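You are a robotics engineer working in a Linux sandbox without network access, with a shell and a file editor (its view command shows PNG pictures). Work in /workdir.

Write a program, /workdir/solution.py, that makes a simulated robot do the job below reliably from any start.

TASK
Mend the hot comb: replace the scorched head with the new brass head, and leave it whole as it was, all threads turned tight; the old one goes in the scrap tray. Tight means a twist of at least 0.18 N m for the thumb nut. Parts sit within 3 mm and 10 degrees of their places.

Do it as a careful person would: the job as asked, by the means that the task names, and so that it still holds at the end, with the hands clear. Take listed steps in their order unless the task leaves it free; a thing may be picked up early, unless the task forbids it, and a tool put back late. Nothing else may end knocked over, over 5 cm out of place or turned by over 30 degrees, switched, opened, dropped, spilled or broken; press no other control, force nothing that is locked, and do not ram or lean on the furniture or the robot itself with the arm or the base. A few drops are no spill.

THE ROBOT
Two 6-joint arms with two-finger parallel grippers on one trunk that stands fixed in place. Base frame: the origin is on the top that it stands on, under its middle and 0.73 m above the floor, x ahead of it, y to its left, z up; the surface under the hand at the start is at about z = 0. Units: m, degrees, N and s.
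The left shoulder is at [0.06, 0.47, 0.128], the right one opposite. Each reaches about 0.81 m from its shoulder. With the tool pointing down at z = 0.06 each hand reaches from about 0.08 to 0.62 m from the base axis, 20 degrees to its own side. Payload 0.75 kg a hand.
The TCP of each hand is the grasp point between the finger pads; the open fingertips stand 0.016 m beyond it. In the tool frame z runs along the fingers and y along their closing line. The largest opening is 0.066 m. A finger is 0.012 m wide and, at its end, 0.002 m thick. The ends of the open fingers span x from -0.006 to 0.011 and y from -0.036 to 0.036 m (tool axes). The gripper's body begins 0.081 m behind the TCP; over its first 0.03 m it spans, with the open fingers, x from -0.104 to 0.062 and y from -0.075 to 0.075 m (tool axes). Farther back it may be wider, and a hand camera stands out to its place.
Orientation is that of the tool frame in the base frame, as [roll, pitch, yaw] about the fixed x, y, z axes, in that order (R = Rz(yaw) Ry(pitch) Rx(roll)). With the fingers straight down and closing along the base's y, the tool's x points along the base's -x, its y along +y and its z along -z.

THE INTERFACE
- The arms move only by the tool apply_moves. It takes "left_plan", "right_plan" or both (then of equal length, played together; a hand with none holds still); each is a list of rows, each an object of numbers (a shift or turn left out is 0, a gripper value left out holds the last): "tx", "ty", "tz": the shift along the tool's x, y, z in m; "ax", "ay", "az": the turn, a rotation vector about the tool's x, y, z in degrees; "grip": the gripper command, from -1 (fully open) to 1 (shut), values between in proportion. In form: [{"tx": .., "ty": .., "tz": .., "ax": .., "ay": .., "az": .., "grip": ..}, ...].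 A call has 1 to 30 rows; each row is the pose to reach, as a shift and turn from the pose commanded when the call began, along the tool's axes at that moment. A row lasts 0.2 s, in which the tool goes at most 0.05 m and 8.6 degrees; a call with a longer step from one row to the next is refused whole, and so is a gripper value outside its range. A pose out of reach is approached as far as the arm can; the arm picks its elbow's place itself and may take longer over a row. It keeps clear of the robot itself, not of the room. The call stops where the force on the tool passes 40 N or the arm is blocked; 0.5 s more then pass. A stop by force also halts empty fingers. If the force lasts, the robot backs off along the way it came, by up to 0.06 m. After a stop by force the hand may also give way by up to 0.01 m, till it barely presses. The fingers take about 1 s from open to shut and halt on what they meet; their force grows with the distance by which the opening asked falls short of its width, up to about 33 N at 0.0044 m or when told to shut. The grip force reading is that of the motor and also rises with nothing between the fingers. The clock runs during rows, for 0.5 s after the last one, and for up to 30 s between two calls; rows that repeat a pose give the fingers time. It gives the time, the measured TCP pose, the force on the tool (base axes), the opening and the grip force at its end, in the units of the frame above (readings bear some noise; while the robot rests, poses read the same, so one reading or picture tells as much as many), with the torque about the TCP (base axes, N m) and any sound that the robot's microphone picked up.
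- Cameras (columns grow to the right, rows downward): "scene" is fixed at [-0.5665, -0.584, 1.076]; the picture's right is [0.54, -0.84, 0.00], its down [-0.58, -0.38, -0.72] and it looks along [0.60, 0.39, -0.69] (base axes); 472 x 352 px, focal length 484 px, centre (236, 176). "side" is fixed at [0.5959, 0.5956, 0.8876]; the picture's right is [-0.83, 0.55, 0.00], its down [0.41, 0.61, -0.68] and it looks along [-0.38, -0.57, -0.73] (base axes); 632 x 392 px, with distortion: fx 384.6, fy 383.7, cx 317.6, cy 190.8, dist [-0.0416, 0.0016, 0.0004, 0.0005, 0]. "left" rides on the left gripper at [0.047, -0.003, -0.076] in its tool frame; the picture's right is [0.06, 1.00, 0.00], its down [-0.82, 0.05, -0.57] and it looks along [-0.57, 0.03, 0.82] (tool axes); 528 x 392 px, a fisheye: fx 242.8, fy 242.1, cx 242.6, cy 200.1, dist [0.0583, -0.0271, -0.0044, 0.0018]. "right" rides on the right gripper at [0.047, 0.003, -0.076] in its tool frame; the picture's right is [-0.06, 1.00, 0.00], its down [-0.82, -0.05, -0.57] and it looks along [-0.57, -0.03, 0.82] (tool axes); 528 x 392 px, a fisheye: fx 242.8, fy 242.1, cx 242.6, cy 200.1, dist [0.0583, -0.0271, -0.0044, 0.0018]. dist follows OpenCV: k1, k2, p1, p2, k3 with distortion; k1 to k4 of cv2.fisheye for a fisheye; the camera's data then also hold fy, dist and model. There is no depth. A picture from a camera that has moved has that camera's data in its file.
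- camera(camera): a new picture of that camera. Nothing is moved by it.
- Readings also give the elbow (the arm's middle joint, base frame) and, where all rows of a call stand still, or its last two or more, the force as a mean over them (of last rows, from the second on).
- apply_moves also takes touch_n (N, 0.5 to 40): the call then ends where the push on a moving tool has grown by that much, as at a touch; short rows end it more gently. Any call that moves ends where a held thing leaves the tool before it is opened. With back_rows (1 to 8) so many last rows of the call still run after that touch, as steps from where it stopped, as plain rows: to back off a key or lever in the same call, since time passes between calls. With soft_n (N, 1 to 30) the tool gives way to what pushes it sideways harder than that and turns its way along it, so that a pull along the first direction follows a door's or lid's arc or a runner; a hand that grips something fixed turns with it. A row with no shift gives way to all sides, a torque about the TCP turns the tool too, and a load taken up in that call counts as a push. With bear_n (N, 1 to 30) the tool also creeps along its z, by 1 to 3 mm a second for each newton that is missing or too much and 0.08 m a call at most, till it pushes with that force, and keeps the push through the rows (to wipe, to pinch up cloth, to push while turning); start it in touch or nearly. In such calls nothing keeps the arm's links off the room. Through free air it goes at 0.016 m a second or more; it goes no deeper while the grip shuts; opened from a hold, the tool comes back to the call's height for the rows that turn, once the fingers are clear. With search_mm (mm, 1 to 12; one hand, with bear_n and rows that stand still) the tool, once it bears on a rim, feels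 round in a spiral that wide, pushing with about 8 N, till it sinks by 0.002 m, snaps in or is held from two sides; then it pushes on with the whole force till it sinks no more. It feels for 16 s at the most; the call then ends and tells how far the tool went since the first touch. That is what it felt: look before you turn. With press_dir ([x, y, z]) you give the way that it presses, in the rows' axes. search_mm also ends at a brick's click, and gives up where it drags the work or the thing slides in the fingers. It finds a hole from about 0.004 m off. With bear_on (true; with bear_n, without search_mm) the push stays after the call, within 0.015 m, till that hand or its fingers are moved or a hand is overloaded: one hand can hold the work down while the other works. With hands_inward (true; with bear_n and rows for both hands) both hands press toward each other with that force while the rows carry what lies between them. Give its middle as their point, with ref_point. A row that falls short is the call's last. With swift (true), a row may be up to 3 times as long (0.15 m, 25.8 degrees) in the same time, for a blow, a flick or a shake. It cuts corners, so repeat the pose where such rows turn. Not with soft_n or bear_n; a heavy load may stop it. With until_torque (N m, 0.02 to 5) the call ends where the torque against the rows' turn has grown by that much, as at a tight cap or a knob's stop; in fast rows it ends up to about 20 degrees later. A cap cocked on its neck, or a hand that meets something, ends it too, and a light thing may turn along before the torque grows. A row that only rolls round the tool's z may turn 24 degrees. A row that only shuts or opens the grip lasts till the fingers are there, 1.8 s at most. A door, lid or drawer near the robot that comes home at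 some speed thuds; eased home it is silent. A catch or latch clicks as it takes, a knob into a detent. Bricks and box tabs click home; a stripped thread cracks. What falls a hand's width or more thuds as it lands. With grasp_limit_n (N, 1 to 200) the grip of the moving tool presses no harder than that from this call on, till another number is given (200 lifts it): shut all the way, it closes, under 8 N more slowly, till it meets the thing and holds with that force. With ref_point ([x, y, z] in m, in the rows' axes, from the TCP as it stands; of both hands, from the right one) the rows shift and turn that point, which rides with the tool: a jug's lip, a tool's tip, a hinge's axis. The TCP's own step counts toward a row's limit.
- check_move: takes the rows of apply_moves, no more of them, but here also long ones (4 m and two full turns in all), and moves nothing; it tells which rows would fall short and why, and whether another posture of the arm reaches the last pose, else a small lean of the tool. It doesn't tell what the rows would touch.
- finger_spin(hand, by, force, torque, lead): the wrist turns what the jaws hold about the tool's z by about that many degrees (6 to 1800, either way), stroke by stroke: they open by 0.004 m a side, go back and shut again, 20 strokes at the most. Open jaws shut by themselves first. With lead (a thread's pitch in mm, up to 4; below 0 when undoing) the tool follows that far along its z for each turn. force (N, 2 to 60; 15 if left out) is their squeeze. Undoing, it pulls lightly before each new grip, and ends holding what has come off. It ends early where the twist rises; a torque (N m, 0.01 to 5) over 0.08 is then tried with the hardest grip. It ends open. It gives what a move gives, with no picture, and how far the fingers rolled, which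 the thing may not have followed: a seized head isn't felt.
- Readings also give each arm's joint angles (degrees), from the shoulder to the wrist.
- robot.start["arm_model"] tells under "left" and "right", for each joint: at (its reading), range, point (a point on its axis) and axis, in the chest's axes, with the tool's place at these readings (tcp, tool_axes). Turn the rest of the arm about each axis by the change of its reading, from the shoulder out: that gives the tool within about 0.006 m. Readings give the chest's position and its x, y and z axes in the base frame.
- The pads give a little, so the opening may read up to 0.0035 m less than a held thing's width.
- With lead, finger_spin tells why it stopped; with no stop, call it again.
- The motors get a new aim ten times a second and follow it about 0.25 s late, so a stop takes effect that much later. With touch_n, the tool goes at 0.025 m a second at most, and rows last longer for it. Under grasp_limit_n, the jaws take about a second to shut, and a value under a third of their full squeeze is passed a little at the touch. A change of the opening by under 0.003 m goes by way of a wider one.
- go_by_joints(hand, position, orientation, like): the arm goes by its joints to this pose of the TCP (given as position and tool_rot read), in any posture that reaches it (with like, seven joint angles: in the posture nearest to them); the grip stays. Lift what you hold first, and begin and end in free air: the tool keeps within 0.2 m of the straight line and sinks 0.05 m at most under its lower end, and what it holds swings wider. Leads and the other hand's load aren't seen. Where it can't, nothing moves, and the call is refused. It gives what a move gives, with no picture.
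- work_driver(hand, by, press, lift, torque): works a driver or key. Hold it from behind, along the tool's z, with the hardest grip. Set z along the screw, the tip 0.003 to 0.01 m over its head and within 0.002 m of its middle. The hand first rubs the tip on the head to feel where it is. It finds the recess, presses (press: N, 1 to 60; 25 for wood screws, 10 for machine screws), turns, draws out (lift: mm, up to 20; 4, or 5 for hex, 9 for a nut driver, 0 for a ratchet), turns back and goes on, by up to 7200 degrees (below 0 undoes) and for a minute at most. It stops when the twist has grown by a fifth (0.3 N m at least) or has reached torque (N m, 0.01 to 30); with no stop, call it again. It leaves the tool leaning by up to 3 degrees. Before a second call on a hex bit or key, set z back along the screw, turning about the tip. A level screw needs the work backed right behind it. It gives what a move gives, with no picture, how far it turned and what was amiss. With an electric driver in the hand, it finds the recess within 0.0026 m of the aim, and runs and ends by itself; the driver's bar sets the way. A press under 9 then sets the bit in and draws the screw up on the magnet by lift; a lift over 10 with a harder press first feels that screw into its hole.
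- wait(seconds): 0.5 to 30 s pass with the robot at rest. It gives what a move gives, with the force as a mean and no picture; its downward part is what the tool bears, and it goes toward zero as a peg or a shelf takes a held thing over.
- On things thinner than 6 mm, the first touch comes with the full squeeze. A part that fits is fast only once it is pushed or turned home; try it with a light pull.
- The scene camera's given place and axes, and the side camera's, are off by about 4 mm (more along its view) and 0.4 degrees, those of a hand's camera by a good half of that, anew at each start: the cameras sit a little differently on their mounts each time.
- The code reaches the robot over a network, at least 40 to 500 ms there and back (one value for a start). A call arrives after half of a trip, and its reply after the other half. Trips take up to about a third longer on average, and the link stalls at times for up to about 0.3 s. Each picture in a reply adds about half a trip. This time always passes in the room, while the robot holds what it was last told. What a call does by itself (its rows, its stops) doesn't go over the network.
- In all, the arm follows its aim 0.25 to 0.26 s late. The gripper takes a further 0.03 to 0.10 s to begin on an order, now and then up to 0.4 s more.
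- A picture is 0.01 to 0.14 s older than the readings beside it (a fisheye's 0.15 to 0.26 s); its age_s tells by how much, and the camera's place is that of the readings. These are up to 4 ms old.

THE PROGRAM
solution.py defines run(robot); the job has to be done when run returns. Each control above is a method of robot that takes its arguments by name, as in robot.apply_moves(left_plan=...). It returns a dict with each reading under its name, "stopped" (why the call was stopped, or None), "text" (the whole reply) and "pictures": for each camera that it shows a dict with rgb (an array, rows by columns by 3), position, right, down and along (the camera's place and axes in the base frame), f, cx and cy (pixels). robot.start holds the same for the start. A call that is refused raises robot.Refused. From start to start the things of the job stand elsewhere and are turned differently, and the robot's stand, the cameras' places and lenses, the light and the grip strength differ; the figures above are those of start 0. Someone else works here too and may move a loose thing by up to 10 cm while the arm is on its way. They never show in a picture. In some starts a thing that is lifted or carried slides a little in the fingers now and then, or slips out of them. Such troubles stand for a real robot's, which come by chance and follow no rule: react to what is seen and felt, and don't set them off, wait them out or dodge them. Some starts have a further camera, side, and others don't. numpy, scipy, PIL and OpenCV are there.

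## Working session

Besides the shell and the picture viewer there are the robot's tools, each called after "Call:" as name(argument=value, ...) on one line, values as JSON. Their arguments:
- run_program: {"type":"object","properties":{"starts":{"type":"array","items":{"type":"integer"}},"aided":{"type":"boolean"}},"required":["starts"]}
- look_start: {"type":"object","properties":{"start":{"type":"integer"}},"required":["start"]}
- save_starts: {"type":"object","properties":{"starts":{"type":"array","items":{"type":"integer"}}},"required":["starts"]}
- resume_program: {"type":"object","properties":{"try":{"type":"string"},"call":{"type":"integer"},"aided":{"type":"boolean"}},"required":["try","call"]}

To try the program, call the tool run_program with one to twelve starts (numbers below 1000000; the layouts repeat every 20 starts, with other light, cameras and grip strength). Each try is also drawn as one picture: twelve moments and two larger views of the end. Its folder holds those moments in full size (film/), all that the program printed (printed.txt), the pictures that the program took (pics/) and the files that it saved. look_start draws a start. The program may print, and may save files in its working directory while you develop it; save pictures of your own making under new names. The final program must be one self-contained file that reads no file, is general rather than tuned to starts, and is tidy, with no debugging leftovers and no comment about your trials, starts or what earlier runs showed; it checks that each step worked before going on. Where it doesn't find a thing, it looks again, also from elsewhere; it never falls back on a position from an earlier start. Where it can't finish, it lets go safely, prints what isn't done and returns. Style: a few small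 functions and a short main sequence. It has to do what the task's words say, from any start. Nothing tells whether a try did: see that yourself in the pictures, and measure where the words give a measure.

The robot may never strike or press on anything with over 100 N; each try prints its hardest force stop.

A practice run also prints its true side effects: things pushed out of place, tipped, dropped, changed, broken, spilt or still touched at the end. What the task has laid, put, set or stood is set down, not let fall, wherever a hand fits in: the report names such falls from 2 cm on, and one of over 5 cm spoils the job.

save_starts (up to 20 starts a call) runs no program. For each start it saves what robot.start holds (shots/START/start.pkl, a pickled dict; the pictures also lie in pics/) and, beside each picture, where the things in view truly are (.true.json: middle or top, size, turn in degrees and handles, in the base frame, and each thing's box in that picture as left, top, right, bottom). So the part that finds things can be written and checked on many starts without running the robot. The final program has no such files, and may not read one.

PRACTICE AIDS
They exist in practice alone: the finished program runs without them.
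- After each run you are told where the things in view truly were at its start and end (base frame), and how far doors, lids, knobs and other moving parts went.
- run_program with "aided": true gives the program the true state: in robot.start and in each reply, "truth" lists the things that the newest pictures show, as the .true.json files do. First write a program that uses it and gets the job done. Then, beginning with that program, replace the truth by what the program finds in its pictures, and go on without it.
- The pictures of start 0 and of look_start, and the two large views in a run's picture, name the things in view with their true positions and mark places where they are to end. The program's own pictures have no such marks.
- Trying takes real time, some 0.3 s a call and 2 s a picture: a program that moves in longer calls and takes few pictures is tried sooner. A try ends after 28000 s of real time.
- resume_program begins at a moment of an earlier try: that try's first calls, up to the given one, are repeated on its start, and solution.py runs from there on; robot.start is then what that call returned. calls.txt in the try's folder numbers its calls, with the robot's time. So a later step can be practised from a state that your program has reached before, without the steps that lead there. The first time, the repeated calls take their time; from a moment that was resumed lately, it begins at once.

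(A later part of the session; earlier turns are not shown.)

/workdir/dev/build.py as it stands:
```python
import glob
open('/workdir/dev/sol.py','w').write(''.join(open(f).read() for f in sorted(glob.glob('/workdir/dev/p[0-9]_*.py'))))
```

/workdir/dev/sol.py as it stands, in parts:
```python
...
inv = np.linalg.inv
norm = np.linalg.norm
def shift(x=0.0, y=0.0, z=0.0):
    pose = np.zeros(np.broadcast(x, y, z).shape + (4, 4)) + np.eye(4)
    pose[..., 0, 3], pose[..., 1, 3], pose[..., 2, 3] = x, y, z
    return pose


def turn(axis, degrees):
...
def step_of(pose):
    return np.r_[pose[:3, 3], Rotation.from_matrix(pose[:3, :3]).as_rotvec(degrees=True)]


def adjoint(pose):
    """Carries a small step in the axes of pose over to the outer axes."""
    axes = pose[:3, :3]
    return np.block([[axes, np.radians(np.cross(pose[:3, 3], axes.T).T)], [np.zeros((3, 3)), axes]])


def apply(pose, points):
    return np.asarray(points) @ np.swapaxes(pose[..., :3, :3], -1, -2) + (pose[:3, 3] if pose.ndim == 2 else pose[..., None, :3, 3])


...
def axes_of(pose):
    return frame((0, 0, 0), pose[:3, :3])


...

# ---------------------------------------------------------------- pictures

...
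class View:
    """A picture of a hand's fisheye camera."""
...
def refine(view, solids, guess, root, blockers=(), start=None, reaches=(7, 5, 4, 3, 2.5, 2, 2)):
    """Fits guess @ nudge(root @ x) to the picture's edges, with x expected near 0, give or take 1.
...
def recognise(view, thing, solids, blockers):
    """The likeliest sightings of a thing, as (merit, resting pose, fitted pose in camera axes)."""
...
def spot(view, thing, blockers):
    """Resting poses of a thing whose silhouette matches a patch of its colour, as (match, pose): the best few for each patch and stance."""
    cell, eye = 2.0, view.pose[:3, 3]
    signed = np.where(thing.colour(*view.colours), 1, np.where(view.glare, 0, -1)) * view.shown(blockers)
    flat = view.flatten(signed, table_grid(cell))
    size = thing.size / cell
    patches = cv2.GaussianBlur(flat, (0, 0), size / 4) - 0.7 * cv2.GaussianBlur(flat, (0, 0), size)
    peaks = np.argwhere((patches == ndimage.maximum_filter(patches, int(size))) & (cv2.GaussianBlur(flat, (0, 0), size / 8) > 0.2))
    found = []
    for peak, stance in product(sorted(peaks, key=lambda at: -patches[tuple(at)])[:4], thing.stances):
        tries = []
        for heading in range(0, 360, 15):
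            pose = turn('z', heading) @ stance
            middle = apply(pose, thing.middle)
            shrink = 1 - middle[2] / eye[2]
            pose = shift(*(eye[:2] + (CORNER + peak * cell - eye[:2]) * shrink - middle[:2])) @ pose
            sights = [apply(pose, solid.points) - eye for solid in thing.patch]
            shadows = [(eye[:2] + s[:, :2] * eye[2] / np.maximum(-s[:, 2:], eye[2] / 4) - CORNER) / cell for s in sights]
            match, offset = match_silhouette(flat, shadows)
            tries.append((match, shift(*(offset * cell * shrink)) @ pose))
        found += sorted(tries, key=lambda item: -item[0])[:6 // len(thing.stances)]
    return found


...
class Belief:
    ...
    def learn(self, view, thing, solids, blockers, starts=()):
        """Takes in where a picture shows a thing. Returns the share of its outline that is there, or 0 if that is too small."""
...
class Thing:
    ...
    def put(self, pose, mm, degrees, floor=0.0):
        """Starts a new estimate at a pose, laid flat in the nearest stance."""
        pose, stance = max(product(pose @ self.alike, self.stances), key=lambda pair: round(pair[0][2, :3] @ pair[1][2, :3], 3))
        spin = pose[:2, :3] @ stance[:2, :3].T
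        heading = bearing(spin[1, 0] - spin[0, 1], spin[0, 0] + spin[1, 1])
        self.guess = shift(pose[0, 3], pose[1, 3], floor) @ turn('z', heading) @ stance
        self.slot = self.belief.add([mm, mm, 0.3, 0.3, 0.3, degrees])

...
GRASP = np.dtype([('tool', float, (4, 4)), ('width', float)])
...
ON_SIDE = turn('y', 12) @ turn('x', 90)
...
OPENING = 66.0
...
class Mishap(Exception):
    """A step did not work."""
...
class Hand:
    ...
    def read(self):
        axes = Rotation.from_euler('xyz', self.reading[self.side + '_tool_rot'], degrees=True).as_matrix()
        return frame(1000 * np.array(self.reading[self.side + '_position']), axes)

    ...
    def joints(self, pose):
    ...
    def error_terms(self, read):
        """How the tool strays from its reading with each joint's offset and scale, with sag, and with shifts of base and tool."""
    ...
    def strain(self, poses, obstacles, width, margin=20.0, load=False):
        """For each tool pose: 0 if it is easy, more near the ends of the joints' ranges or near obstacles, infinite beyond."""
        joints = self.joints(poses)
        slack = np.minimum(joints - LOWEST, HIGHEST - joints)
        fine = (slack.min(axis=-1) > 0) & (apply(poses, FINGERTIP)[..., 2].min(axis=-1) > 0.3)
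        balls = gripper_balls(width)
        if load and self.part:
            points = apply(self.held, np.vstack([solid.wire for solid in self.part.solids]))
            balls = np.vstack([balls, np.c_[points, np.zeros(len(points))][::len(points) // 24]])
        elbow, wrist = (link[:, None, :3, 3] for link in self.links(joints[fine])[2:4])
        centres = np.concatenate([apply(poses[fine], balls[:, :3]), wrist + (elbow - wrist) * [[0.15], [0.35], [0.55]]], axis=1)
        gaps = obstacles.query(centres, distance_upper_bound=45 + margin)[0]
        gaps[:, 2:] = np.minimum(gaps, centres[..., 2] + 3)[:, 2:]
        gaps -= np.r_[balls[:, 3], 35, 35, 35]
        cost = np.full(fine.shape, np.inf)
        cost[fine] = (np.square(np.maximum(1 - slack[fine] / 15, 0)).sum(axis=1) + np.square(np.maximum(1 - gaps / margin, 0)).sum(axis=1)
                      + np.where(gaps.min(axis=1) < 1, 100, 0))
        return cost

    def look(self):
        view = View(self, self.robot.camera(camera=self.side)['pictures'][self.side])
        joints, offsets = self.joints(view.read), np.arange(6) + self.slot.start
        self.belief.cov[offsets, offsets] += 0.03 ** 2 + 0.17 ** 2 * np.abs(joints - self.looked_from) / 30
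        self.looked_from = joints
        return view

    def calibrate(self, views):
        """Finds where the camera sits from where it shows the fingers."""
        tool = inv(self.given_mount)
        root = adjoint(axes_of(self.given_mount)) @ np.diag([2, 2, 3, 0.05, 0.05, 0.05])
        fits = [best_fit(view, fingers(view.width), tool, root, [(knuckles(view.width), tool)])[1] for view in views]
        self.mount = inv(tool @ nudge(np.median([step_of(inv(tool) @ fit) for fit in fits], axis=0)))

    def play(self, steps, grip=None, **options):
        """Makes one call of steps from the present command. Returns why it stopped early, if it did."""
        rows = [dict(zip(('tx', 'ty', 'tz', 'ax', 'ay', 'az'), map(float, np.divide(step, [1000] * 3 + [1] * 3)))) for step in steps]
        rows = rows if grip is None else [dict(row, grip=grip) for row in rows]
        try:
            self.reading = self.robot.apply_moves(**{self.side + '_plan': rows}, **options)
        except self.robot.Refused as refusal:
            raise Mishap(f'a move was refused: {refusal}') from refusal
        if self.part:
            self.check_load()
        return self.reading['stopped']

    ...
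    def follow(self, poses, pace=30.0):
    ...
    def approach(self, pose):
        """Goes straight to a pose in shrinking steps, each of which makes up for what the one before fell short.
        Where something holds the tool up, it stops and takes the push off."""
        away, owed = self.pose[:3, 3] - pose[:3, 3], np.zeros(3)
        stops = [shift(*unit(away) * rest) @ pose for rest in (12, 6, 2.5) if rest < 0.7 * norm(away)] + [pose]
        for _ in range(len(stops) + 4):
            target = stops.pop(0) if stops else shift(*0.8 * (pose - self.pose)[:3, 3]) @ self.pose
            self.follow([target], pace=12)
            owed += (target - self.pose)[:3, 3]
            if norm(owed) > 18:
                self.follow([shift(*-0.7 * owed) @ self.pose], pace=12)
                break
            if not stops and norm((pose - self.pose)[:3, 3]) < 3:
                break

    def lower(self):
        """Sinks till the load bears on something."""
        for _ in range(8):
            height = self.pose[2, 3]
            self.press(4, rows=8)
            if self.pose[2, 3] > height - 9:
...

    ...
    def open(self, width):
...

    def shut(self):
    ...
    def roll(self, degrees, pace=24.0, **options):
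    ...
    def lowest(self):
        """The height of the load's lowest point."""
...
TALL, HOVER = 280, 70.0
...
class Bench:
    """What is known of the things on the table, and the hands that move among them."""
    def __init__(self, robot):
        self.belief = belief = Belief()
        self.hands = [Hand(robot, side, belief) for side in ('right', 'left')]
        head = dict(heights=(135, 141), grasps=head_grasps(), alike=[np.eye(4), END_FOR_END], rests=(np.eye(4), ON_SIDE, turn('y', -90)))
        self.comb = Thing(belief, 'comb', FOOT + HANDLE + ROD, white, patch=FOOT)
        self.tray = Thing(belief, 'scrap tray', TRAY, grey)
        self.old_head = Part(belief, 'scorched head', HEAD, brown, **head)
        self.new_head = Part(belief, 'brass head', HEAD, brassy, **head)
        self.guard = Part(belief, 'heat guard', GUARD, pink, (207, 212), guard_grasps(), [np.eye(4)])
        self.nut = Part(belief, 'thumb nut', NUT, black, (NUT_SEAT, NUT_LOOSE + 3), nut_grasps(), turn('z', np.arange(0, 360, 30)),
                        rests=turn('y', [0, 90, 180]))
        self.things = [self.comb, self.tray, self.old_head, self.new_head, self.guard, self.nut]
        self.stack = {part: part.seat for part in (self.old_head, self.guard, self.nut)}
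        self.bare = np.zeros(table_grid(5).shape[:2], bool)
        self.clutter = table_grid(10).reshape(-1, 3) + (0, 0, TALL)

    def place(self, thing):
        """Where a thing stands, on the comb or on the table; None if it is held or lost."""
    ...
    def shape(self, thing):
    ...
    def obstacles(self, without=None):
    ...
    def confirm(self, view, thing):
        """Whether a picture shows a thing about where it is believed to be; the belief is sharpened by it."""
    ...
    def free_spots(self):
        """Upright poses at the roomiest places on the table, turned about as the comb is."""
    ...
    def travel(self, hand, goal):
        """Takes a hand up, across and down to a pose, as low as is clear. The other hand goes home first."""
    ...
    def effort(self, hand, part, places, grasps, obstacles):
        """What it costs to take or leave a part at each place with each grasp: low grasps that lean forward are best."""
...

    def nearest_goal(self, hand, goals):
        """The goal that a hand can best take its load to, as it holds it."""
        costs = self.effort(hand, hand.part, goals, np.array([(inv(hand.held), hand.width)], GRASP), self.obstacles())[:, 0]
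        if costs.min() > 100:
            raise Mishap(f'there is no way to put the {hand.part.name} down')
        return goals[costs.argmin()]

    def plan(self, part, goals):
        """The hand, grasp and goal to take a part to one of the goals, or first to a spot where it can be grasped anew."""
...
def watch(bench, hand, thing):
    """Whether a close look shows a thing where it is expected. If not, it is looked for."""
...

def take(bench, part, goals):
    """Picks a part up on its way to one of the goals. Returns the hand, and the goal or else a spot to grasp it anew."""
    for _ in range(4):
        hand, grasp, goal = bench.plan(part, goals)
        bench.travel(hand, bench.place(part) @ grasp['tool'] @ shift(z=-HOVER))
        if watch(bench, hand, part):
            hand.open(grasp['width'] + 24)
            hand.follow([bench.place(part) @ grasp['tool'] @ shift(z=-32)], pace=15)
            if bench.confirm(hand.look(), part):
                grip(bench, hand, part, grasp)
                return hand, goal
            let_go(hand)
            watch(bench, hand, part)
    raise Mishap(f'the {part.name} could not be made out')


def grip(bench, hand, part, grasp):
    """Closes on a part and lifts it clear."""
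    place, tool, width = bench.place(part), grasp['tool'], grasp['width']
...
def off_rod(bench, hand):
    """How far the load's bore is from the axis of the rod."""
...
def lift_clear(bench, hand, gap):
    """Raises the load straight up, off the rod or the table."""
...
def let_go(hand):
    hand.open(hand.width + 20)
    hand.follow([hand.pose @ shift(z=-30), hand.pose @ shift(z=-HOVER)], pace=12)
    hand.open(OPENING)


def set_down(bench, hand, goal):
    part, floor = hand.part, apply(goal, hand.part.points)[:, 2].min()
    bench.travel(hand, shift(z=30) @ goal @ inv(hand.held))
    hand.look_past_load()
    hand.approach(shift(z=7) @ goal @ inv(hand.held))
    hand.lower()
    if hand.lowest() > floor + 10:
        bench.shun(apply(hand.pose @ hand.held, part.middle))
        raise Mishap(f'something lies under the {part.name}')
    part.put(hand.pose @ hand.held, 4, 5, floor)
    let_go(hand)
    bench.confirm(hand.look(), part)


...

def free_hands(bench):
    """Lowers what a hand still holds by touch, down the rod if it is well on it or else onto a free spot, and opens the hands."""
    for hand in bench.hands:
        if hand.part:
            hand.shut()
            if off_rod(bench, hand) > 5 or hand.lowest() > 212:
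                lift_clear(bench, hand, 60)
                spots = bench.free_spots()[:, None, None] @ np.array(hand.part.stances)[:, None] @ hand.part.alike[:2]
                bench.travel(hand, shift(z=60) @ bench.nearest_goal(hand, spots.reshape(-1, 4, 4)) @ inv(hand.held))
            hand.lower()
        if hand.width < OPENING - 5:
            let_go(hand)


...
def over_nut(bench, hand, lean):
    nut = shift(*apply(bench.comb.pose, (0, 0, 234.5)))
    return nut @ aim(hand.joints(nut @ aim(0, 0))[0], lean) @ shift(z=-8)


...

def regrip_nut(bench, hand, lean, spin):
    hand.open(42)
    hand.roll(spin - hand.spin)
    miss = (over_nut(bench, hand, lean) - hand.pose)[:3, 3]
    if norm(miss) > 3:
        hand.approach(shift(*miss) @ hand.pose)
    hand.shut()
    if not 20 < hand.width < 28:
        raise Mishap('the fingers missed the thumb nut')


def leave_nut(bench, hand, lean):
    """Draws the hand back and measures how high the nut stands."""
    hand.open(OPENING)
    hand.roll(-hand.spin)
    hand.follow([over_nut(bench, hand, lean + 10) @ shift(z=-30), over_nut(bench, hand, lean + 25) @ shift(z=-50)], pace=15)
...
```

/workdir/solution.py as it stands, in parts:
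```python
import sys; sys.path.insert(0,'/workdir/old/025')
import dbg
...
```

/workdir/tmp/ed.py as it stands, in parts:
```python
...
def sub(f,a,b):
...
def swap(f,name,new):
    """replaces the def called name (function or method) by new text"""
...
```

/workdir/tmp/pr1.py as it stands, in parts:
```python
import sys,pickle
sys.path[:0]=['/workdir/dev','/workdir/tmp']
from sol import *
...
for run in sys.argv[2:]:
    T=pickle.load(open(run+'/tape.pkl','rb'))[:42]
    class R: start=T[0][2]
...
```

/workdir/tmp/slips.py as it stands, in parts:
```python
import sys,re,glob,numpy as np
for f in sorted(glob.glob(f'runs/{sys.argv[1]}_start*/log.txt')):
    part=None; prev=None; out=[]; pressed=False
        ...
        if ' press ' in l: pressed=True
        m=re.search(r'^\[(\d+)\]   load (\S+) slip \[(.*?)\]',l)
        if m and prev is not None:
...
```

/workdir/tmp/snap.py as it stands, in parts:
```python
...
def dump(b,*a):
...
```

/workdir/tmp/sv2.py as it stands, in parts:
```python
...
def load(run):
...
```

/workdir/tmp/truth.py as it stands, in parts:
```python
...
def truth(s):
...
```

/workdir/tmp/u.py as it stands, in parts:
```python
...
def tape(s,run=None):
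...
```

```bash
cd /workdir/tmp; cat > pr3.py <<'EOF'
import sys,pickle,re
sys.path[:0]=['/workdir/old/025','/workdir/tmp']
from sol import *
out=[]
for run in sys.argv[2:]:
    T=pickle.load(open(run+'/tape.pkl','rb')); log=open(run+'/log.txt').read()
    seen={}
    for m in re.finditer(r'\[(\d+)\]   see (comb|thumb nut|heat guard|brass head|scrap tray) (\S+)',log): seen.setdefault(int(m[1]),[]).append((m[2],float(m[3])))
    loads={int(n) for n in re.findall(r'\[(\d+)\]   load',log)}
    class R: start=T[0][2]
    r=R(); b=Bench(r); views=[]; truth={}; last=r.start; N={t.name:t for t in b.things}; n=0
    for name,kw,rep in T:
        if isinstance(rep,str): n+=1; continue
        for t in rep.get('truth') or []: truth[t['name']]=t
        if name=='apply_moves': last=rep
        if name=='camera':
            h=[h for h in b.hands if h.side==kw['camera']][0]; h.reading=last; r.camera=lambda camera:rep
            v=View(h,rep['pictures'][h.side]); v.n=n; v.truth=dict(truth); views.append(v)
        n+=1
    for h in b.hands:
        h.calibrate([v for v in views[:8] if v.hand is h])
        i=np.arange(6)+h.slot.start; b.belief.cov[i,i]=np.square([1.2,1.2,1.2,3,3,3])
    c=1000*np.array(views[7].truth['thumb nut']['centre']); C=shift(c[0],c[1],0)@turn('z',-100); S=b.shape(b.comb)
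    sight={v:recognise(v,b.comb,S,v.blockers) for v in views[:8]}
    b.comb.put(C,0.4,0.3)
    for v in sorted(views[:8],key=lambda v:-max([m for m,p,f in sight[v] if norm(p[:2,3]-c[:2])<80],default=0)): b.belief.learn(v,b.comb,S,v.blockers,[f for *_,f in sight[v]])
    k=0
    for v in views:
        if v in sight: th,P,S=b.comb,C,b.shape(b.comb)
        else:
            s=seen.get(v.n,[])
            if len(s)!=1 or s[0][1]<0.55 or v.n in loads: continue
            th=N[s[0][0]]
            if th is b.comb:
                b.stack={}
                for p in (b.old_head,b.new_head,b.guard,b.nut):
                    t=v.truth.get(p.name)
                    if t and t['centre'][2]>0.15 and norm(1000*np.array(t['centre'][:2])-c[:2])<20: b.stack[p]=1000*t['centre'][2]-p.middle[2]
                P=C
            else:
                t=v.truth[th.name]
                if t.get('tilt')!=0: continue
                P=shift(1000*t['centre'][0],1000*t['centre'][1],0)@turn('z',t['yaw'])@shift(-th.middle[0],0,0); th.put(P,0.4,0.4)
            S=b.shape(th); o=np.arange(6)+v.hand.slot.start; b.belief.cov[o,o]+=0.25**2
            if not b.belief.learn(v,th,S,v.blockers): continue
        g=inv(v.pose)@P; W=np.diag([6,6,6,1.5,1.5,1.5]); root=adjoint(inv(g))@W
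        score,fit,x,cov=refine(v,S,g,root,v.blockers)
        if score<0.56: continue
        tool=P@inv(fit)@inv(v.hand.mount); A=adjoint(v.hand.mount)@W; B=adjoint(inv(tool)@P)@np.diag([.4,.4,.3,.1,.1,60 if th is b.nut else .3])
        out.append(dict(run=run,side=v.hand.side,n=v.n,thing=th.name,y=step_of(inv(v.read)@tool),cov=A@cov@A.T+(0 if th is b.comb else B@B.T),E=v.hand.error_terms(v.read),J=v.hand.joints(v.read),read=v.read,shoulder=v.hand.shoulder)); k+=1
    print(run[-12:],k,flush=True)
    pickle.dump(out,open(sys.argv[1],'wb'))
EOF
R=($(ls -d ../runs/02[245]_*)); (timeout 900 python pr3.py pc.pkl ${R[@]:0:18} > o1.txt 2>&1 &); (timeout 900 python pr3.py pd.pkl ${R[@]:18} > o2.txt 2>&1 &); cd ..; grep -E "^\[3[0-9][0-9]\]|^\[4" runs/025_start166/log.txt | grep -vE "shut|see comb" | sed -n '/\[33/,$p' | cut -c1-230 | head -70
```

```text
[331]   load 0.64/0.64/0.64 slip [-2.9 -0.  -0.1  0.2 -0.4 -0.2] in comb [  2.5  22.9 261.7   1.3   1.1  60. ] mid [331.6 -19.  272. ] truth [340 -23 271] y-48.0 t1
[337]   approach [ 0.3 -0.2 -0.9 -0.1  0.7  0.1]  t 648.0 p [309.2 -16.1 270.4] w 25.7 F [1.8, 2.0, -1.8] M [0.1, -0.06, -0.05]  
[338]   load 0.59/0.59/0.59 slip [-2.9 -0.  -0.2  0.2 -0.1 -0.2] in comb [  0.9   0.1 249.7  -0.6  -0.8  60.1] mid [309.7 -13.  260.1] truth [318 -17 260] y-48.0 t1
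[341]   approach [-0.2  0.3  0.  -0.1 -0.1 -0.1]  t 652.3 p [308.9 -15.2 259.6] w 25.7 F [6.9, 11.7, 4.8] M [-0.26, 0.04, 0.01]  
[342]   load 0.61/0.62/0.61 slip [-2.8 -0.  -0.2  0.1 -0.1 -0. ] in comb [ -0.1  -0.3 239.   -0.1   0.1  60. ] mid [309.4 -12.  249.4] truth [319 -16 249] y-48.0 t0
[344]   approach [-0.3 -0.3  0.1  0.1 -0.3  0.1]  t 655.5 p [309.5 -15.1 253.1] w 25.7 F [7.7, 12.8, 5.1] M [-0.21, 0.13, 0.04]  
[345]   load 0.63/0.63/0.63 slip [-2.9 -0.  -0.2  0.1 -0.2  0.4] in comb [ -0.5   0.3 232.5   0.1   0.4  59.5] mid [310.1 -11.8 242.9] truth [319 -16 243] y-48.0 t0
[346]   press (5,) {'rows': 8} t 658.8 p [309.4 -15.5 250.5] w 25.7 F [6.5, 8.6, 7.6] M [-0.27, 0.06, 0.02]  
[347]   load 0.61/0.63/0.64 slip [-2.5  0.  -0.6  0.1  0.2  0.2] in comb [  0.1   0.4 230.2   0.9   0.9  59.7] mid [310.  -12.5 240.6] truth [319 -16 240] y-48.0 t2
[348]   press (7,) {'search_mm': 4} t 670.3 p [307.2 -15.1 245.1] w 25.1 F [2.9, 3.7, 3.8] M [-0.24, 0.02, -0.04] stopped in row 6 (right hand): it sank and bears again, or is held from two sides; the commanded pose is now t ['the
[349]   load 0.58/0.60/0.61 slip [-3.2 -0.  -0.5  0.   3.1  0.5] in comb [ -0.8  -1.8 225.1   0.4   0.1  59.4] mid [308.  -11.1 235.4] truth [317 -15 235] y-43.0 t0
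[350]   press (5,) {'rows': 4} t 673.0 p [307.  -15.2 245.3] w 25.1 F [1.0, 1.5, 5.7] M [-0.23, 0.0, -0.15]  
[354]   on rod thumb nut 226.62947672788403 col 0.77 truth [317 -15 235] y-43.0 t0
[358]   roll (-90,)  t 684.8 p [307.1 -17.7 260.2] w 66.0 F [-7.3, -13.2, -8.0] M [0.24, -0.07, 0.02]  
[360]   roll (180,)  t 688.0 p [310.4 -16.8 258.8] w 66.0 F [3.4, 6.0, 5.9] M [-0.17, 0.14, 0.06]  
[362]   roll (-90,)  t 690.1 p [309.4 -14.9 258.2] w 66.0 F [-0.7, -2.5, -0.9] M [0.1, 0.03, 0.03]  
[366]   approach [-0.3  0.   2.9 -0.   0.7 -0.1]  t 694.0 p [309.8 -12.1 239.9] w 66.0 F [0.4, -1.2, -4.9] M [0.27, -0.07, 0.05]  
[368]   roll (np.float64(-160.53123938014),)  t 697.4 p [308.6 -14.4 239.5] w 41.9 F [9.2, 18.3, 7.0] M [-0.25, 0.09, -0.03]  
[374]   approach [ 1.2 -0.5  5.3  0.   0.2 -0.3]  t 703.9 p [310.3 -11.2 237.6] w 41.9 F [6.1, 11.7, 5.6] M [-0.18, 0.13, -0.01]  
[376]   roll (320,) {'until_torque': 0.1, 'bear_n': 2} t 706.4 p [317.7 -10.8 235.5] w 20.5 F [-1.8, -3.4, -2.8] M [-0.24, 0.16, -0.13] stopped in row 3 (right hand): the torque grew by the amount asked; the commanded pose is now 
[377]   roll (4,)  t 707.3 p [317.8 -11.3 235.6] w 20.5 F [-3.1, -6.3, -3.7] M [0.12, -0.22, -0.04]  
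[378]   roll (4,)  t 708.2 p [318.1 -12.1 235.5] w 20.5 F [-2.1, -3.7, -3.2] M [-0.01, -0.28, -0.05]  
[379]   roll (4,)  t 709.3 p [318.  -12.7 235.5] w 20.5 F [-3.6, -9.0, -5.2] M [0.07, -0.44, -0.04]  
[380]   roll (4,)  t 710.2 p [318.2 -13.1 235.6] w 20.5 F [7.3, 9.8, 8.8] M [-0.08, -0.17, 0.14]  
[381]   roll (4,)  t 711.1 p [318.4 -13.6 235.5] w 20.1 F [5.3, 6.1, 7.1] M [0.2, -0.21, 0.21]  
[382]   roll (4,)  t 712.0 p [318.5 -14.5 235.4] w 20.1 F [-0.9, -2.9, -0.6] M [0.19, -0.26, 0.18]  
[383]   roll (4,)  t 713.0 p [318.6 -15.2 235.7] w 19.8 F [7.0, 7.6, 8.9] M [-0.47, 0.03, 0.21]  
[384]   roll (4,)  t 713.9 p [319.6 -16.  235.3] w 19.1 F [7.4, 9.6, 10.3] M [-0.35, 0.02, 0.14]  
[385]   roll (4,)  t 714.8 p [319.7 -16.8 235.8] w 18.8 F [-1.8, -9.5, 0.1] M [0.28, -0.22, 0.23]  
[386]   roll (4,)  t 715.7 p [320.  -17.7 235.4] w 18.5 F [-8.3, -17.3, -4.1] M [0.24, -0.43, 0.19]  
[387]   roll (4,)  t 716.6 p [319.6 -18.3 235.5] w 18.2 F [-3.6, -12.1, -0.2] M [0.32, -0.29, 0.33]  
[388]   roll (4,)  t 717.5 p [320.1 -19.3 235.5] w 17.8 F [-7.8, -20.6, -0.9] M [0.43, -0.4, 0.37]  
[390]   roll (np.float64(90.07293242727172),)  t 720.8 p [343.  -45.6 236.6] w 66.0 F [5.5, 9.3, 11.1] M [-0.06, 0.25, 0.11] stopped in row 4 (right hand): the arm was blocked (hand on something outside); the commanded pose is now
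[392]   on rod thumb nut 225.757755421892 col 0.77 truth [317 -15 235] y-168.0 t0
[392] MISHAP ('the thumb nut is not tight yet',) 
[395]   on rod thumb nut 225.3940053708327 col 0.74 truth [317 -15 235] y-168.0 t0
[400]   roll (-90,)  t 739.7 p [307.1 -18.1 259.3] w 66.0 F [-1.3, -2.2, -0.1] M [-0.18, 0.1, 0.0]  ['stops so far: 1']
[402]   roll (180,)  t 743.1 p [311.1 -17.  258.9] w 66.0 F [0.4, 0.6, 1.7] M [-0.1, -0.03, -0.02]  ['stops so far: 1']
[404]   roll (-90,)  t 745.4 p [309.1 -14.8 258. ] w 66.0 F [-1.7, -4.0, -2.0] M [0.19, -0.09, -0.02]  ['stops so far: 1']
[409]   approach [ 0.4  0.4 -0.2  0.   0.4  0.1]  t 750.5 p [309.2 -12.8 243. ] w 66.0 F [-5.6, -11.2, -6.7] M [0.25, -0.05, 0.03]  ['stops so far: 1']
[411]   roll (np.float64(-161.2480800792595),)  t 754.1 p [309.6 -15.2 238.1] w 41.9 F [1.5, 0.6, -1.6] M [0.09, -0.05, -0.02]  ['stops so far: 1']
[413]   approach [-0.7 -0.1  0.4  0.   0.2 -0.2]  t 756.3 p [309.1 -13.  242.4] w 41.9 F [-6.3, -12.8, -6.7] M [0.21, -0.01, 0.01]  ['stops so far: 1']
[415]   roll (320,) {'until_torque': 0.1, 'bear_n': 2} t 761.4 p [309.6 -13.  241.5] w 24.1 F [-5.2, -10.8, 0.2] M [0.21, -0.12, 0.06]  ['stops so far: 1']
[417]   roll (np.float64(-319.9995034724394),)  t 766.0 p [308.9 -10.8 237.8] w 41.9 F [3.9, 7.7, 3.4] M [-0.19, 0.01, -0.01]  ['stops so far: 1']
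[419]   approach [-0.5 -0.1 -0.7  0.1  0.5 -0.1]  t 768.2 p [309.3 -12.8 243.5] w 41.9 F [-5.4, -8.1, -6.5] M [0.19, -0.17, -0.03]  ['stops so far: 1']
[421]   roll (320,) {'until_torque': 0.1} t 774.5 p [310.  -12.9 244.5] w 24.1 F [3.4, 7.0, 10.5] M [-0.32, 0.14, 0.02]  ['stops so far: 1']
[423]   roll (np.float64(-319.85677477181616),)  t 779.1 p [310.1 -10.2 231.5] w 41.9 F [8.3, 15.4, 5.4] M [-0.19, 0.14, -0.03]  ['stops so far: 1']
[426]   approach [-0.7 -0.3  2.   0.   0.   0. ]  t 782.2 p [309.  -12.8 240.8] w 41.9 F [-2.9, -4.0, -1.6] M [0.2, -0.16, -0.04]  ['stops so far: 1']
[428]   roll (320,) {'until_torque': 0.1} t 788.2 p [310.3 -13.7 240.8] w 24.1 F [0.3, 2.4, 3.9] M [-0.14, -0.07, 0.03]  ['stops so far: 1']
[430]   roll (np.float64(-320.17591140990265),)  t 792.8 p [308.  -13.1 238.9] w 41.9 F [-3.1, -7.5, -2.1] M [0.23, 0.02, 0.02]  ['stops so far: 1']
[432]   approach [-1.6 -0.2  1.3  0.   0.2 -0.1]  t 794.8 p [308.4 -13.5 241.5] w 41.9 F [-2.8, -5.4, -1.5] M [0.23, -0.05, 0.01]  ['stops so far: 1']
[434]   roll (320,) {'until_torque': 0.1} t 800.4 p [310.5 -13.7 239.6] w 24.1 F [0.4, 1.9, 5.6] M [-0.13, -0.09, 0.0]  ['stops so far: 1']
[436]   roll (np.float64(-319.8286535613455),)  t 805.0 p [312.1 -14.  233.6] w 41.9 F [1.7, 3.0, 0.1] M [0.0, 0.1, 0.01]  ['stops so far: 1']
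[443]   approach [-1.8  0.7  3.2  0.1  0.5 -0.3]  t 811.8 p [308.8 -14.3 239.6] w 41.9 F [2.5, 2.2, 1.1] M [0.12, 0.02, 0.04]  ['stops so far: 1']
[445]   roll (320,) {'until_torque': 0.1} t 818.6 p [310.4 -15.1 241.3] w 24.1 F [-0.3, 0.3, 0.0] M [0.05, -0.35, 0.0]  ['stops so far: 1']
[447]   roll (np.float64(-320.2902452668038),)  t 823.3 p [306.7 -15.6 243.5] w 41.9 F [-1.1, -3.0, -0.9] M [0.1, 0.03, 0.04]  ['stops so far: 1']
[452]   approach [-2.7  0.7  0.2  0.   0.2 -0.3]  t 828.4 p [308.2 -14.9 242.6] w 41.9 F [-2.2, -2.1, 0.1] M [-0.21, 0.15, 0.0]  ['stops so far: 1']
[454]   roll (320,) {'until_torque': 0.1} t 830.7 p [307.3 -13.2 242.4] w 24.1 F [-2.6, -3.7, 1.7] M [-0.05, -0.3, 0.0]  ['stops so far: 1']
[456]   roll (np.float64(-26.577441373065426),)  t 832.9 p [308.5 -14.2 241.4] w 42.2 F [-3.5, -4.6, -0.8] M [0.18, -0.15, -0.02]  ['stops so far: 1']
[458]   roll (320,) {'until_torque': 0.1} t 838.9 p [310.1 -14.6 240.3] w 25.7 F [1.8, 3.2, 7.5] M [-0.14, -0.08, 0.06]  ['stops so far: 1']
[460]   roll (np.float64(-319.80455809127113),)  t 843.5 p [309.  -14.1 237.4] w 41.6 F [-2.9, -6.3, -2.5] M [0.22, -0.03, 0.04]  ['stops so far: 1']
[462]   approach [-2.6  0.8 -0.4  0.1  0.5 -0.1]  t 845.5 p [308.4 -14.9 243.1] w 41.6 F [-5.1, -7.1, -3.6] M [0.24, -0.08, 0.01]  ['stops so far: 1']
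[464]   roll (320,) {'until_torque': 0.1} t 851.2 p [310.8  -9.9 243. ] w 24.1 F [0.6, 2.0, 2.1] M [-0.18, 0.14, -0.18] stopped in row 9 (right hand): the torque grew by the amount asked; the commanded pose is now the measured one
[465]   roll (4,)  t 852.0 p [310.9  -9.7 243.1] w 24.1 F [0.8, 0.4, -1.8] M [0.04, -0.16, 0.26]  ['stops so far: 1']
[466]   roll (4,)  t 852.9 p [310.6 -10.4 242.7] w 24.1 F [0.4, 0.7, 0.2] M [-0.2, 0.08, 0.24]  ['stops so far: 1']
[467]   roll (4,)  t 853.8 p [310.4 -10.9 242.7] w 24.1 F [5.2, 8.2, 8.5] M [-0.61, 0.03, 0.27]  ['stops so far: 1']
[468]   roll (4,)  t 855.0 p [310.8 -10.6 243. ] w 24.1 F [2.8, 4.1, 6.1] M [-0.1, -0.06, 0.32]  ['stops so far: 1']
[469]   roll (4,)  t 855.9 p [310.6 -11.1 242.7] w 24.1 F [4.4, 8.1, 8.3] M [-0.51, 0.07, 0.4]  ['stops so far: 1']
[471]   roll (np.float64(-47.22382966952672),)  t 858.3 p [310.9  -8.8 234.2] w 66.0 F [1.1, -0.1, -3.1] M [0.18, -0.07, 0.04]  ['stops so far: 1']
[473]   on rod thumb nut 218.70466508907617 col 0.66 truth [317 -15 229] y-92.0 t0
```

```bash
cd /workdir; python tmp/tp.py 025_start166 366 377 | cut -c1-200; python tmp/tp.py 025_start166 416 426 | cut -c1-200; python - <<'EOF'
import re,glob,numpy as np
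np.set_printoptions(precision=1,suppress=True,linewidth=200)
for f in sorted(glob.glob('/workdir/runs/02[45]_*/log.txt')):
    s=open(f).read()
    o=[float(m[1]) for m in re.finditer(r'roll \(np.float64.*? p \[ *\S+ +\S+ +(\S+?) *\] w 4\d',s)]
    g=[(float(m[1]),float(m[2])) for m in re.finditer(r'shut \(\).*? p \[ *\S+ +\S+ +(\S+?) *\] w (\S+).*\n.*roll',s)]
    if o: g=np.array(g); print(f[14:26],'open',np.percentile(o,[0,20,50,100]),'shut',np.percentile(g[:,0],[0,50,100]),'w',g[:,1].min(),g[:,1].max(),len(g))
EOF
```

```text
366 r 2 [ 1.3  0.8 -7.9 -0.  -0.9  0.1]   -> [314.6  -8.1 240.5] [179.9, 5.2, -119.3] J [ 61.1  37.7  30.7   0.  106.4   0.4] F [0.4, -1.2, -4.9] w 0.066 
367 r 1 [0. 0. 0. 0. 0. 0.] -0.2727272727272727  -> [313.9  -7.6 240.9] [180.0, 5.3, -119.3] J [ 61.2  37.6  30.8  -0.1 106.3   0.5] F [9.6, 16.3, 7.2] w 0.0419 
368 r 7 [   0.     0.     0.     0.     0.  -160.5]   -> [313.7  -7.1 240.4] [-178.0, -5.1, 40.8] J [  61.2   37.4   31.2    0.1  105.9 -159.6] F [9.2, 18.3, 7.0] w 0.0419 
369 r 2 [ 0.8 -0.3 -1.1 -0.  -0.  -0. ]   -> [313.6  -7.1 241.9] [-178.0, -5.2, 40.8] J [  61.2   37.3   31.1    0.1  105.9 -159.7] F [-1.2, -0.8, -5.2] w 0.0419 
370 r 2 [ 2.2 -0.7 -1.7 -0.  -0.1 -0. ]   -> [313.2  -8.2 256.5] [-177.6, -6.3, 41.0] J [  61.2   38.1   26.9    0.1  108.3 -159.9] F [-7.6, -12.2, -7.1] w 0.0419 
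371 r 2 [ 1.2 -0.5 10.3  0.   0.   0. ]   -> [315.6  -3.6 236. ] [-178.0, -5.1, 41.1] J [  61.2   38.4   30.3    0.1  105.7 -159.9] F [8.8, 14.2, 6.9] w 0.0419 
372 r 2 [-0.8  0.3 -6.3 -0.  -0.  -0. ]   -> [314.1  -6.2 247.5] [-177.8, -5.7, 41.0] J [  61.2   38.2   28.4    0.1  107.3 -159.9] F [-4.4, -7.1, -6.3] w 0.0419 
373 r 2 [ 0.5 -0.1  3.   0.   0.   0. ]   -> [314.7  -5.5 247.7] [-177.7, -5.9, 41.1] J [  61.2   38.2   28.3    0.1  107.1 -160. ] F [3.4, 5.4, 4.2] w 0.0419 
374 r 2 [-0.3 -0.   3.   0.   0.   0. ]   -> [315.4  -3.9 238.6] [-178.0, -5.3, 41.1] J [  61.2   38.3   29.9    0.1  106.  -160. ] F [6.1, 11.7, 5.6] w 0.0419 
375 r 1 [0. 0. 0. 0. 0. 0.] 1.0  -> [317.4  -4.2 236.4] [-178.0, -5.4, 41.0] J [  61.1   38.3   30.5    0.   105.4 -160. ] F [7.0, 10.0, 5.0] w 0.0238 
376 r 14 [  0.   0.   0.   0.   0. 320.]  {'until_torque': 0.1, 'bear_n': 2} -> [323.4  -4.  236.8] [-175.7, -5.2, 17.0] J [  60.7   38.    31.    -0.5  104.2 -136.7] F [-1.8, -3.4, -2.8] w 0.0205 sto
377 r 1 [0. 0. 0. 0. 0. 4.]   -> [323.6  -4.5 236.8] [-175.6, -5.0, 14.1] J [  60.7   38.    31.    -0.6  104.4 -133.8] F [-3.1, -6.3, -3.7] w 0.0205 
416 r 1 [0. 0. 0. 0. 0. 0.] -0.2727272727272727  -> [313.8  -3.7 239.2] [178.2, -4.1, 81.5] J [ 61.5  40.6  25.5  -0.3 109.3 159.9] F [5.2, 9.0, 5.4] w 0.0419 
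417 r 14 [   0.    0.    0.    0.    0. -320.]   -> [313.3  -3.2 239. ] [-178.6, -4.1, 40.9] J [  61.6   41.1   24.6   -0.2  109.8 -159.5] F [3.9, 7.7, 3.4] w 0.0419 
418 r 2 [-0.1  1.  -2.7 -0.  -0.  -0. ]   -> [313.6  -5.2 244.6] [-178.5, -4.5, 41.0] J [  61.4   40.9   23.9   -0.2  110.4 -159.7] F [-6.1, -9.4, -5.5] w 0.0419 
419 r 2 [ 0.5  0.2  0.7 -0.1 -0.4  0.1]   -> [313.7  -5.3 244.7] [-178.5, -4.6, 41.0] J [  61.4   40.9   23.9   -0.2  110.4 -159.7] F [-5.4, -8.1, -6.5] w 0.0419 
420 r 1 [0. 0. 0. 0. 0. 0.] 1.0  -> [315.   -5.2 246.7] [-178.7, -4.4, 40.9] J [  61.4   43.1   19.1   -0.4  113.1 -159.8] F [3.0, 7.0, 9.7] w 0.0241 
421 r 14 [  0.   0.   0.   0.   0. 320.]  {'until_torque': 0.1} -> [313.2  -5.4 245.6] [178.3, -4.1, 81.9] J [ 61.5  41.9  21.7  -0.1 111.8 159.5] F [3.4, 7.0, 10.5] w 0.0241 
422 r 1 [0. 0. 0. 0. 0. 0.] -0.2727272727272727  -> [313.3  -5.5 246. ] [178.3, -4.4, 81.6] J [ 61.4  41.4  22.6  -0.1 111.3 159.8] F [-6.9, -11.3, -5.7] w 0.0419 
423 r 14 [   0.     0.     0.     0.     0.  -319.9]   -> [314.6  -2.6 232.6] [-179.0, -3.1, 40.8] J [  61.5   43.    22.3   -0.2  111.4 -159.4] F [8.3, 15.4, 5.4] w 0.0419 
424 r 2 [-0.5  0.6 -5.4 -0.  -0.  -0. ]   -> [312.2  -6.5 251.6] [-178.5, -4.5, 40.8] J [  61.5   42.8   18.8   -0.2  113.7 -159.5] F [-4.7, -8.7, -5.0] w 0.0419 
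425 r 2 [ 2.4  0.  10.4 -0.5 -1.4  0. ]   -> [313.6  -5.  241.8] [-179.0, -3.1, 40.9] J [  61.5   45.7   15.    -0.2  115.9 -159.6] F [-3.7, -5.1, -2.2] w 0.0419 
426 r 2 [ 0.9  0.3 -2.1 -0.  -0.   0.1]   -> [313.6  -5.  241.8] [-179.0, -3.1, 40.8] J [  61.5   45.7   15.    -0.2  115.9 -159.6] F [-2.9, -4.0, -1.6] w 0.0419 
024_start140 open [239.6 242.  242.9 246.4] shut [240.8 242.9 245.1] w 24.0 24.9 16
024_start145 open [238.6 241.4 241.9 246.9] shut [241.3 242.1 246.6] w 24.0 25.9 16
024_start147 open [236.8 240.5 241.3 246.6] shut [240.5 241.4 245.7] w 24.1 25.5 16
024_start149 open [238.4 239.8 242.3 245. ] shut [239.  242.4 246. ] w 24.0 25.8 16
024_start150 open [239.2 241.8 242.3 244. ] shut [241.  242.2 244.6] w 23.9 24.5 16
024_start151 open [237.4 240.6 243.8 248.6] shut [240.8 244.  245.4] w 23.9 25.8 17
024_start152 open [238.2 241.8 243.4 244.8] shut [239.7 243.4 245.6] w 24.0 25.7 16
024_start153 open [237.4 241.5 242.6 244.1] shut [240.3 242.6 244.6] w 24.1 25.6 16
024_start154 open [239.2 242.  242.6 246. ] shut [240.6 242.7 245.5] w 23.9 25.8 16
024_start157 open [239.4 240.4 240.8 243.3] shut [240.  240.9 243.2] w 24.1 25.5 16
024_start158 open [239.2 241.5 242.9 246.1] shut [240.7 243.6 245.6] w 24.0 25.2 16
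024_start159 open [238.2 240.1 244.1 245.8] shut [241.4 244.6 245.9] w 24.1 25.9 16
025_start160 open [241.4 242.2 242.5 244.5] shut [241.4 242.5 244.4] w 24.1 24.3 9
025_start161 open [237.9 240.9 243.4 247.3] shut [238.7 243.4 245.3] w 23.9 24.4 16
025_start162 open [237.9 242.  242.8 245.5] shut [240.2 242.5 243.4] w 24.0 25.9 16
025_start163 open [239.4 242.  243.2 246.6] shut [240.7 242.9 245.2] w 24.1 25.7 16
025_start164 open [239.5 240.2 243.1 244.8] shut [239.9 243.  244.8] w 24.1 25.7 16
025_start165 open [241.5 243.3 243.4 245. ] shut [241.5 243.5 244. ] w 24.1 25.7 9
025_start166 open [231.5 237.9 241.1 248.7] shut [235.3 242.4 245.5] w 23.8 25.7 18
025_start168 open [237.1 241.6 242.1 243.8] shut [241.3 242.1 243.9] w 23.9 24.8 16
025_start169 open [237.  242.  243.4 247.7] shut [241.  243.4 247.3] w 24.0 25.7 16
025_start175 open [238.8 240.6 242.1 245.9] shut [240.5 242.4 245.5] w 24.1 25.2 16
025_start176 open [238.7 241.8 244.9 247.9] shut [241.6 244.8 246. ] w 24.1 25.9 16
025_start179 open [238.8 240.7 242.8 244.7] shut [240.1 243.4 244.8] w 23.9 25.7 18
```

```bash
cd /workdir/tmp; cat > e7.py <<'EOF'
from ed import *
# strain: slight overruns of the joints' limits are finite, collisions are worse
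sub(H,"more near the ends of the joints' ranges or near obstacles, infinite beyond.","more near obstacles or the ends of the joints' ranges, 100 or more beyond them.")
sub(H,"fine = (slack.min(axis=-1) > 0) &","fine = (slack.min(axis=-1) > -8) &")
sub(H,"+ np.where(gaps.min(axis=1) < 1, 100, 0))","+ 100 * (slack[fine].min(axis=1) < 0) + 400 * (gaps.min(axis=1) < 1))")
sub(H,"            if norm(owed) > 18:\n","            if norm(owed) > 18 or norm(self.reading[self.side + '_force']) > 27:\n")
sub(B,"rests=(np.eye(4), ON_SIDE, turn('y', -90)))","rests=(np.eye(4), ON_SIDE, *turn('y', [-90, 90])))")
sub(F,"[:6 // len(thing.stances)]","[:6 if len(thing.stances) == 1 else 2]")
swap(B,'nearest_goal','''
    def nearest_goal(self, hand, goals, drawbacks=0):
        """The goal that a hand can best take its load to, as it holds it."""
        grasp = np.array([(inv(hand.held), hand.width)], GRASP)
        costs = self.effort(hand, hand.part, shift(z=15) @ goals, grasp, self.obstacles())[:, 0] + drawbacks
        if costs.min() > 100:
            raise Mishap(f'there is no way to put the {hand.part.name} down')
        return goals[costs.argmin()]
''')
sub(J,"    hand.approach(shift(z=7) @ goal @ inv(hand.held))\n","    hand.approach(shift(z=15) @ goal @ inv(hand.held))\n")
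sub(J,"    bench.travel(hand, shift(z=30) @ goal @ inv(hand.held))\n","    bench.travel(hand, shift(z=35) @ goal @ inv(hand.held))\n")
sub(J,"if hand.lowest() > floor + 10:","if hand.lowest() > floor + 14:")
swap(J,'free_hands','''
def put_away(bench, hand):
    """Lowers a load by touch onto a free spot: in one of its stances, or else as it hangs."""
    part, spots = hand.part, bench.free_spots()
    lift_clear(bench, hand, 60)
    hanging = axes_of(hand.pose @ hand.held)
    stances = [shift(z=-apply(hanging, part.points)[:, 2].min()) @ hanging]
    stances += [stance @ alike for stance, alike in product(part.stances, part.alike[:2])]
    goals = np.concatenate([spots @ stance for stance in stances])
    bench.travel(hand, shift(z=60) @ bench.nearest_goal(hand, goals, 30 * (np.arange(len(goals)) < len(spots))) @ inv(hand.held))
    hand.lower()
    part.put(hand.pose @ hand.held, 4, 5)


def free_hands(bench):
    """Lowers what a hand still holds, down the rod if it is well on it or else onto the table, and opens the hands."""
    for hand in bench.hands:
        if hand.part:
            hand.shut()
            if off_rod(bench, hand) < 5 and hand.lowest() < 212:
                hand.lower()
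            else:
                put_away(bench, hand)
        if hand.width < OPENING - 5:
            let_go(hand)
''')
swap(J,'take','''
def take(bench, part, goals):
    """Picks a part up on its way to one of the goals. Returns the hand, and the goal or else a spot to grasp it anew."""
    for _ in range(4):
        hand, grasp, goal = bench.plan(part, goals)
        hover = bench.place(part) @ grasp['tool'] @ shift(z=-HOVER)
        bench.travel(hand, hover)
        if watch(bench, hand, part):
            hand.open(grasp['width'] + 24)
            hand.follow([bench.place(part) @ grasp['tool'] @ shift(z=-32)], pace=15)
            if bench.confirm(hand.look(), part):
                grip(bench, hand, part, grasp)
                return hand, goal
            hand.follow([hover], pace=15)
            hand.open(OPENING)
            watch(bench, hand, part)
    raise Mishap(f'the {part.name} could not be made out')
''')
swap(J,'regrip_nut','''
def regrip_nut(bench, hand, lean, spin):
    def miss():
        return (over_nut(bench, hand, lean) - hand.pose)[:3, 3]

    for _ in range(4):
        hand.open(42)
        hand.roll(spin - hand.spin)
        if norm(miss()) > 3:
            hand.approach(shift(*miss()) @ hand.pose)
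        hand.shut()
        if abs(miss()[2]) < 5 and 22.5 < hand.width < 28:
            return
    raise Mishap('the fingers missed the thumb nut')
''')
sub(J,'''    hand.open(OPENING)
    hand.roll(-hand.spin)
''','''    hand.open(OPENING)
    hand.follow([over_nut(bench, hand, lean + 3) @ shift(z=-8) @ turn('z', hand.spin)], pace=15)
    hand.roll(-hand.spin)
''')
sub(J,"(0, 0, 234.5)","(0, 0, 235)")
EOF
python e7.py; cd ..; python dev/build.py; python tmp/lint.py; cat tmp/o1.txt tmp/o2.txt | tr '\n' ' '
```

```text
unused ['run', 'across', 'tool', 'height', 'miss', 'places']
lines 1316 longest 149
022_start120 55 022_start121 28 024_start152 34 024_start153 32 
```

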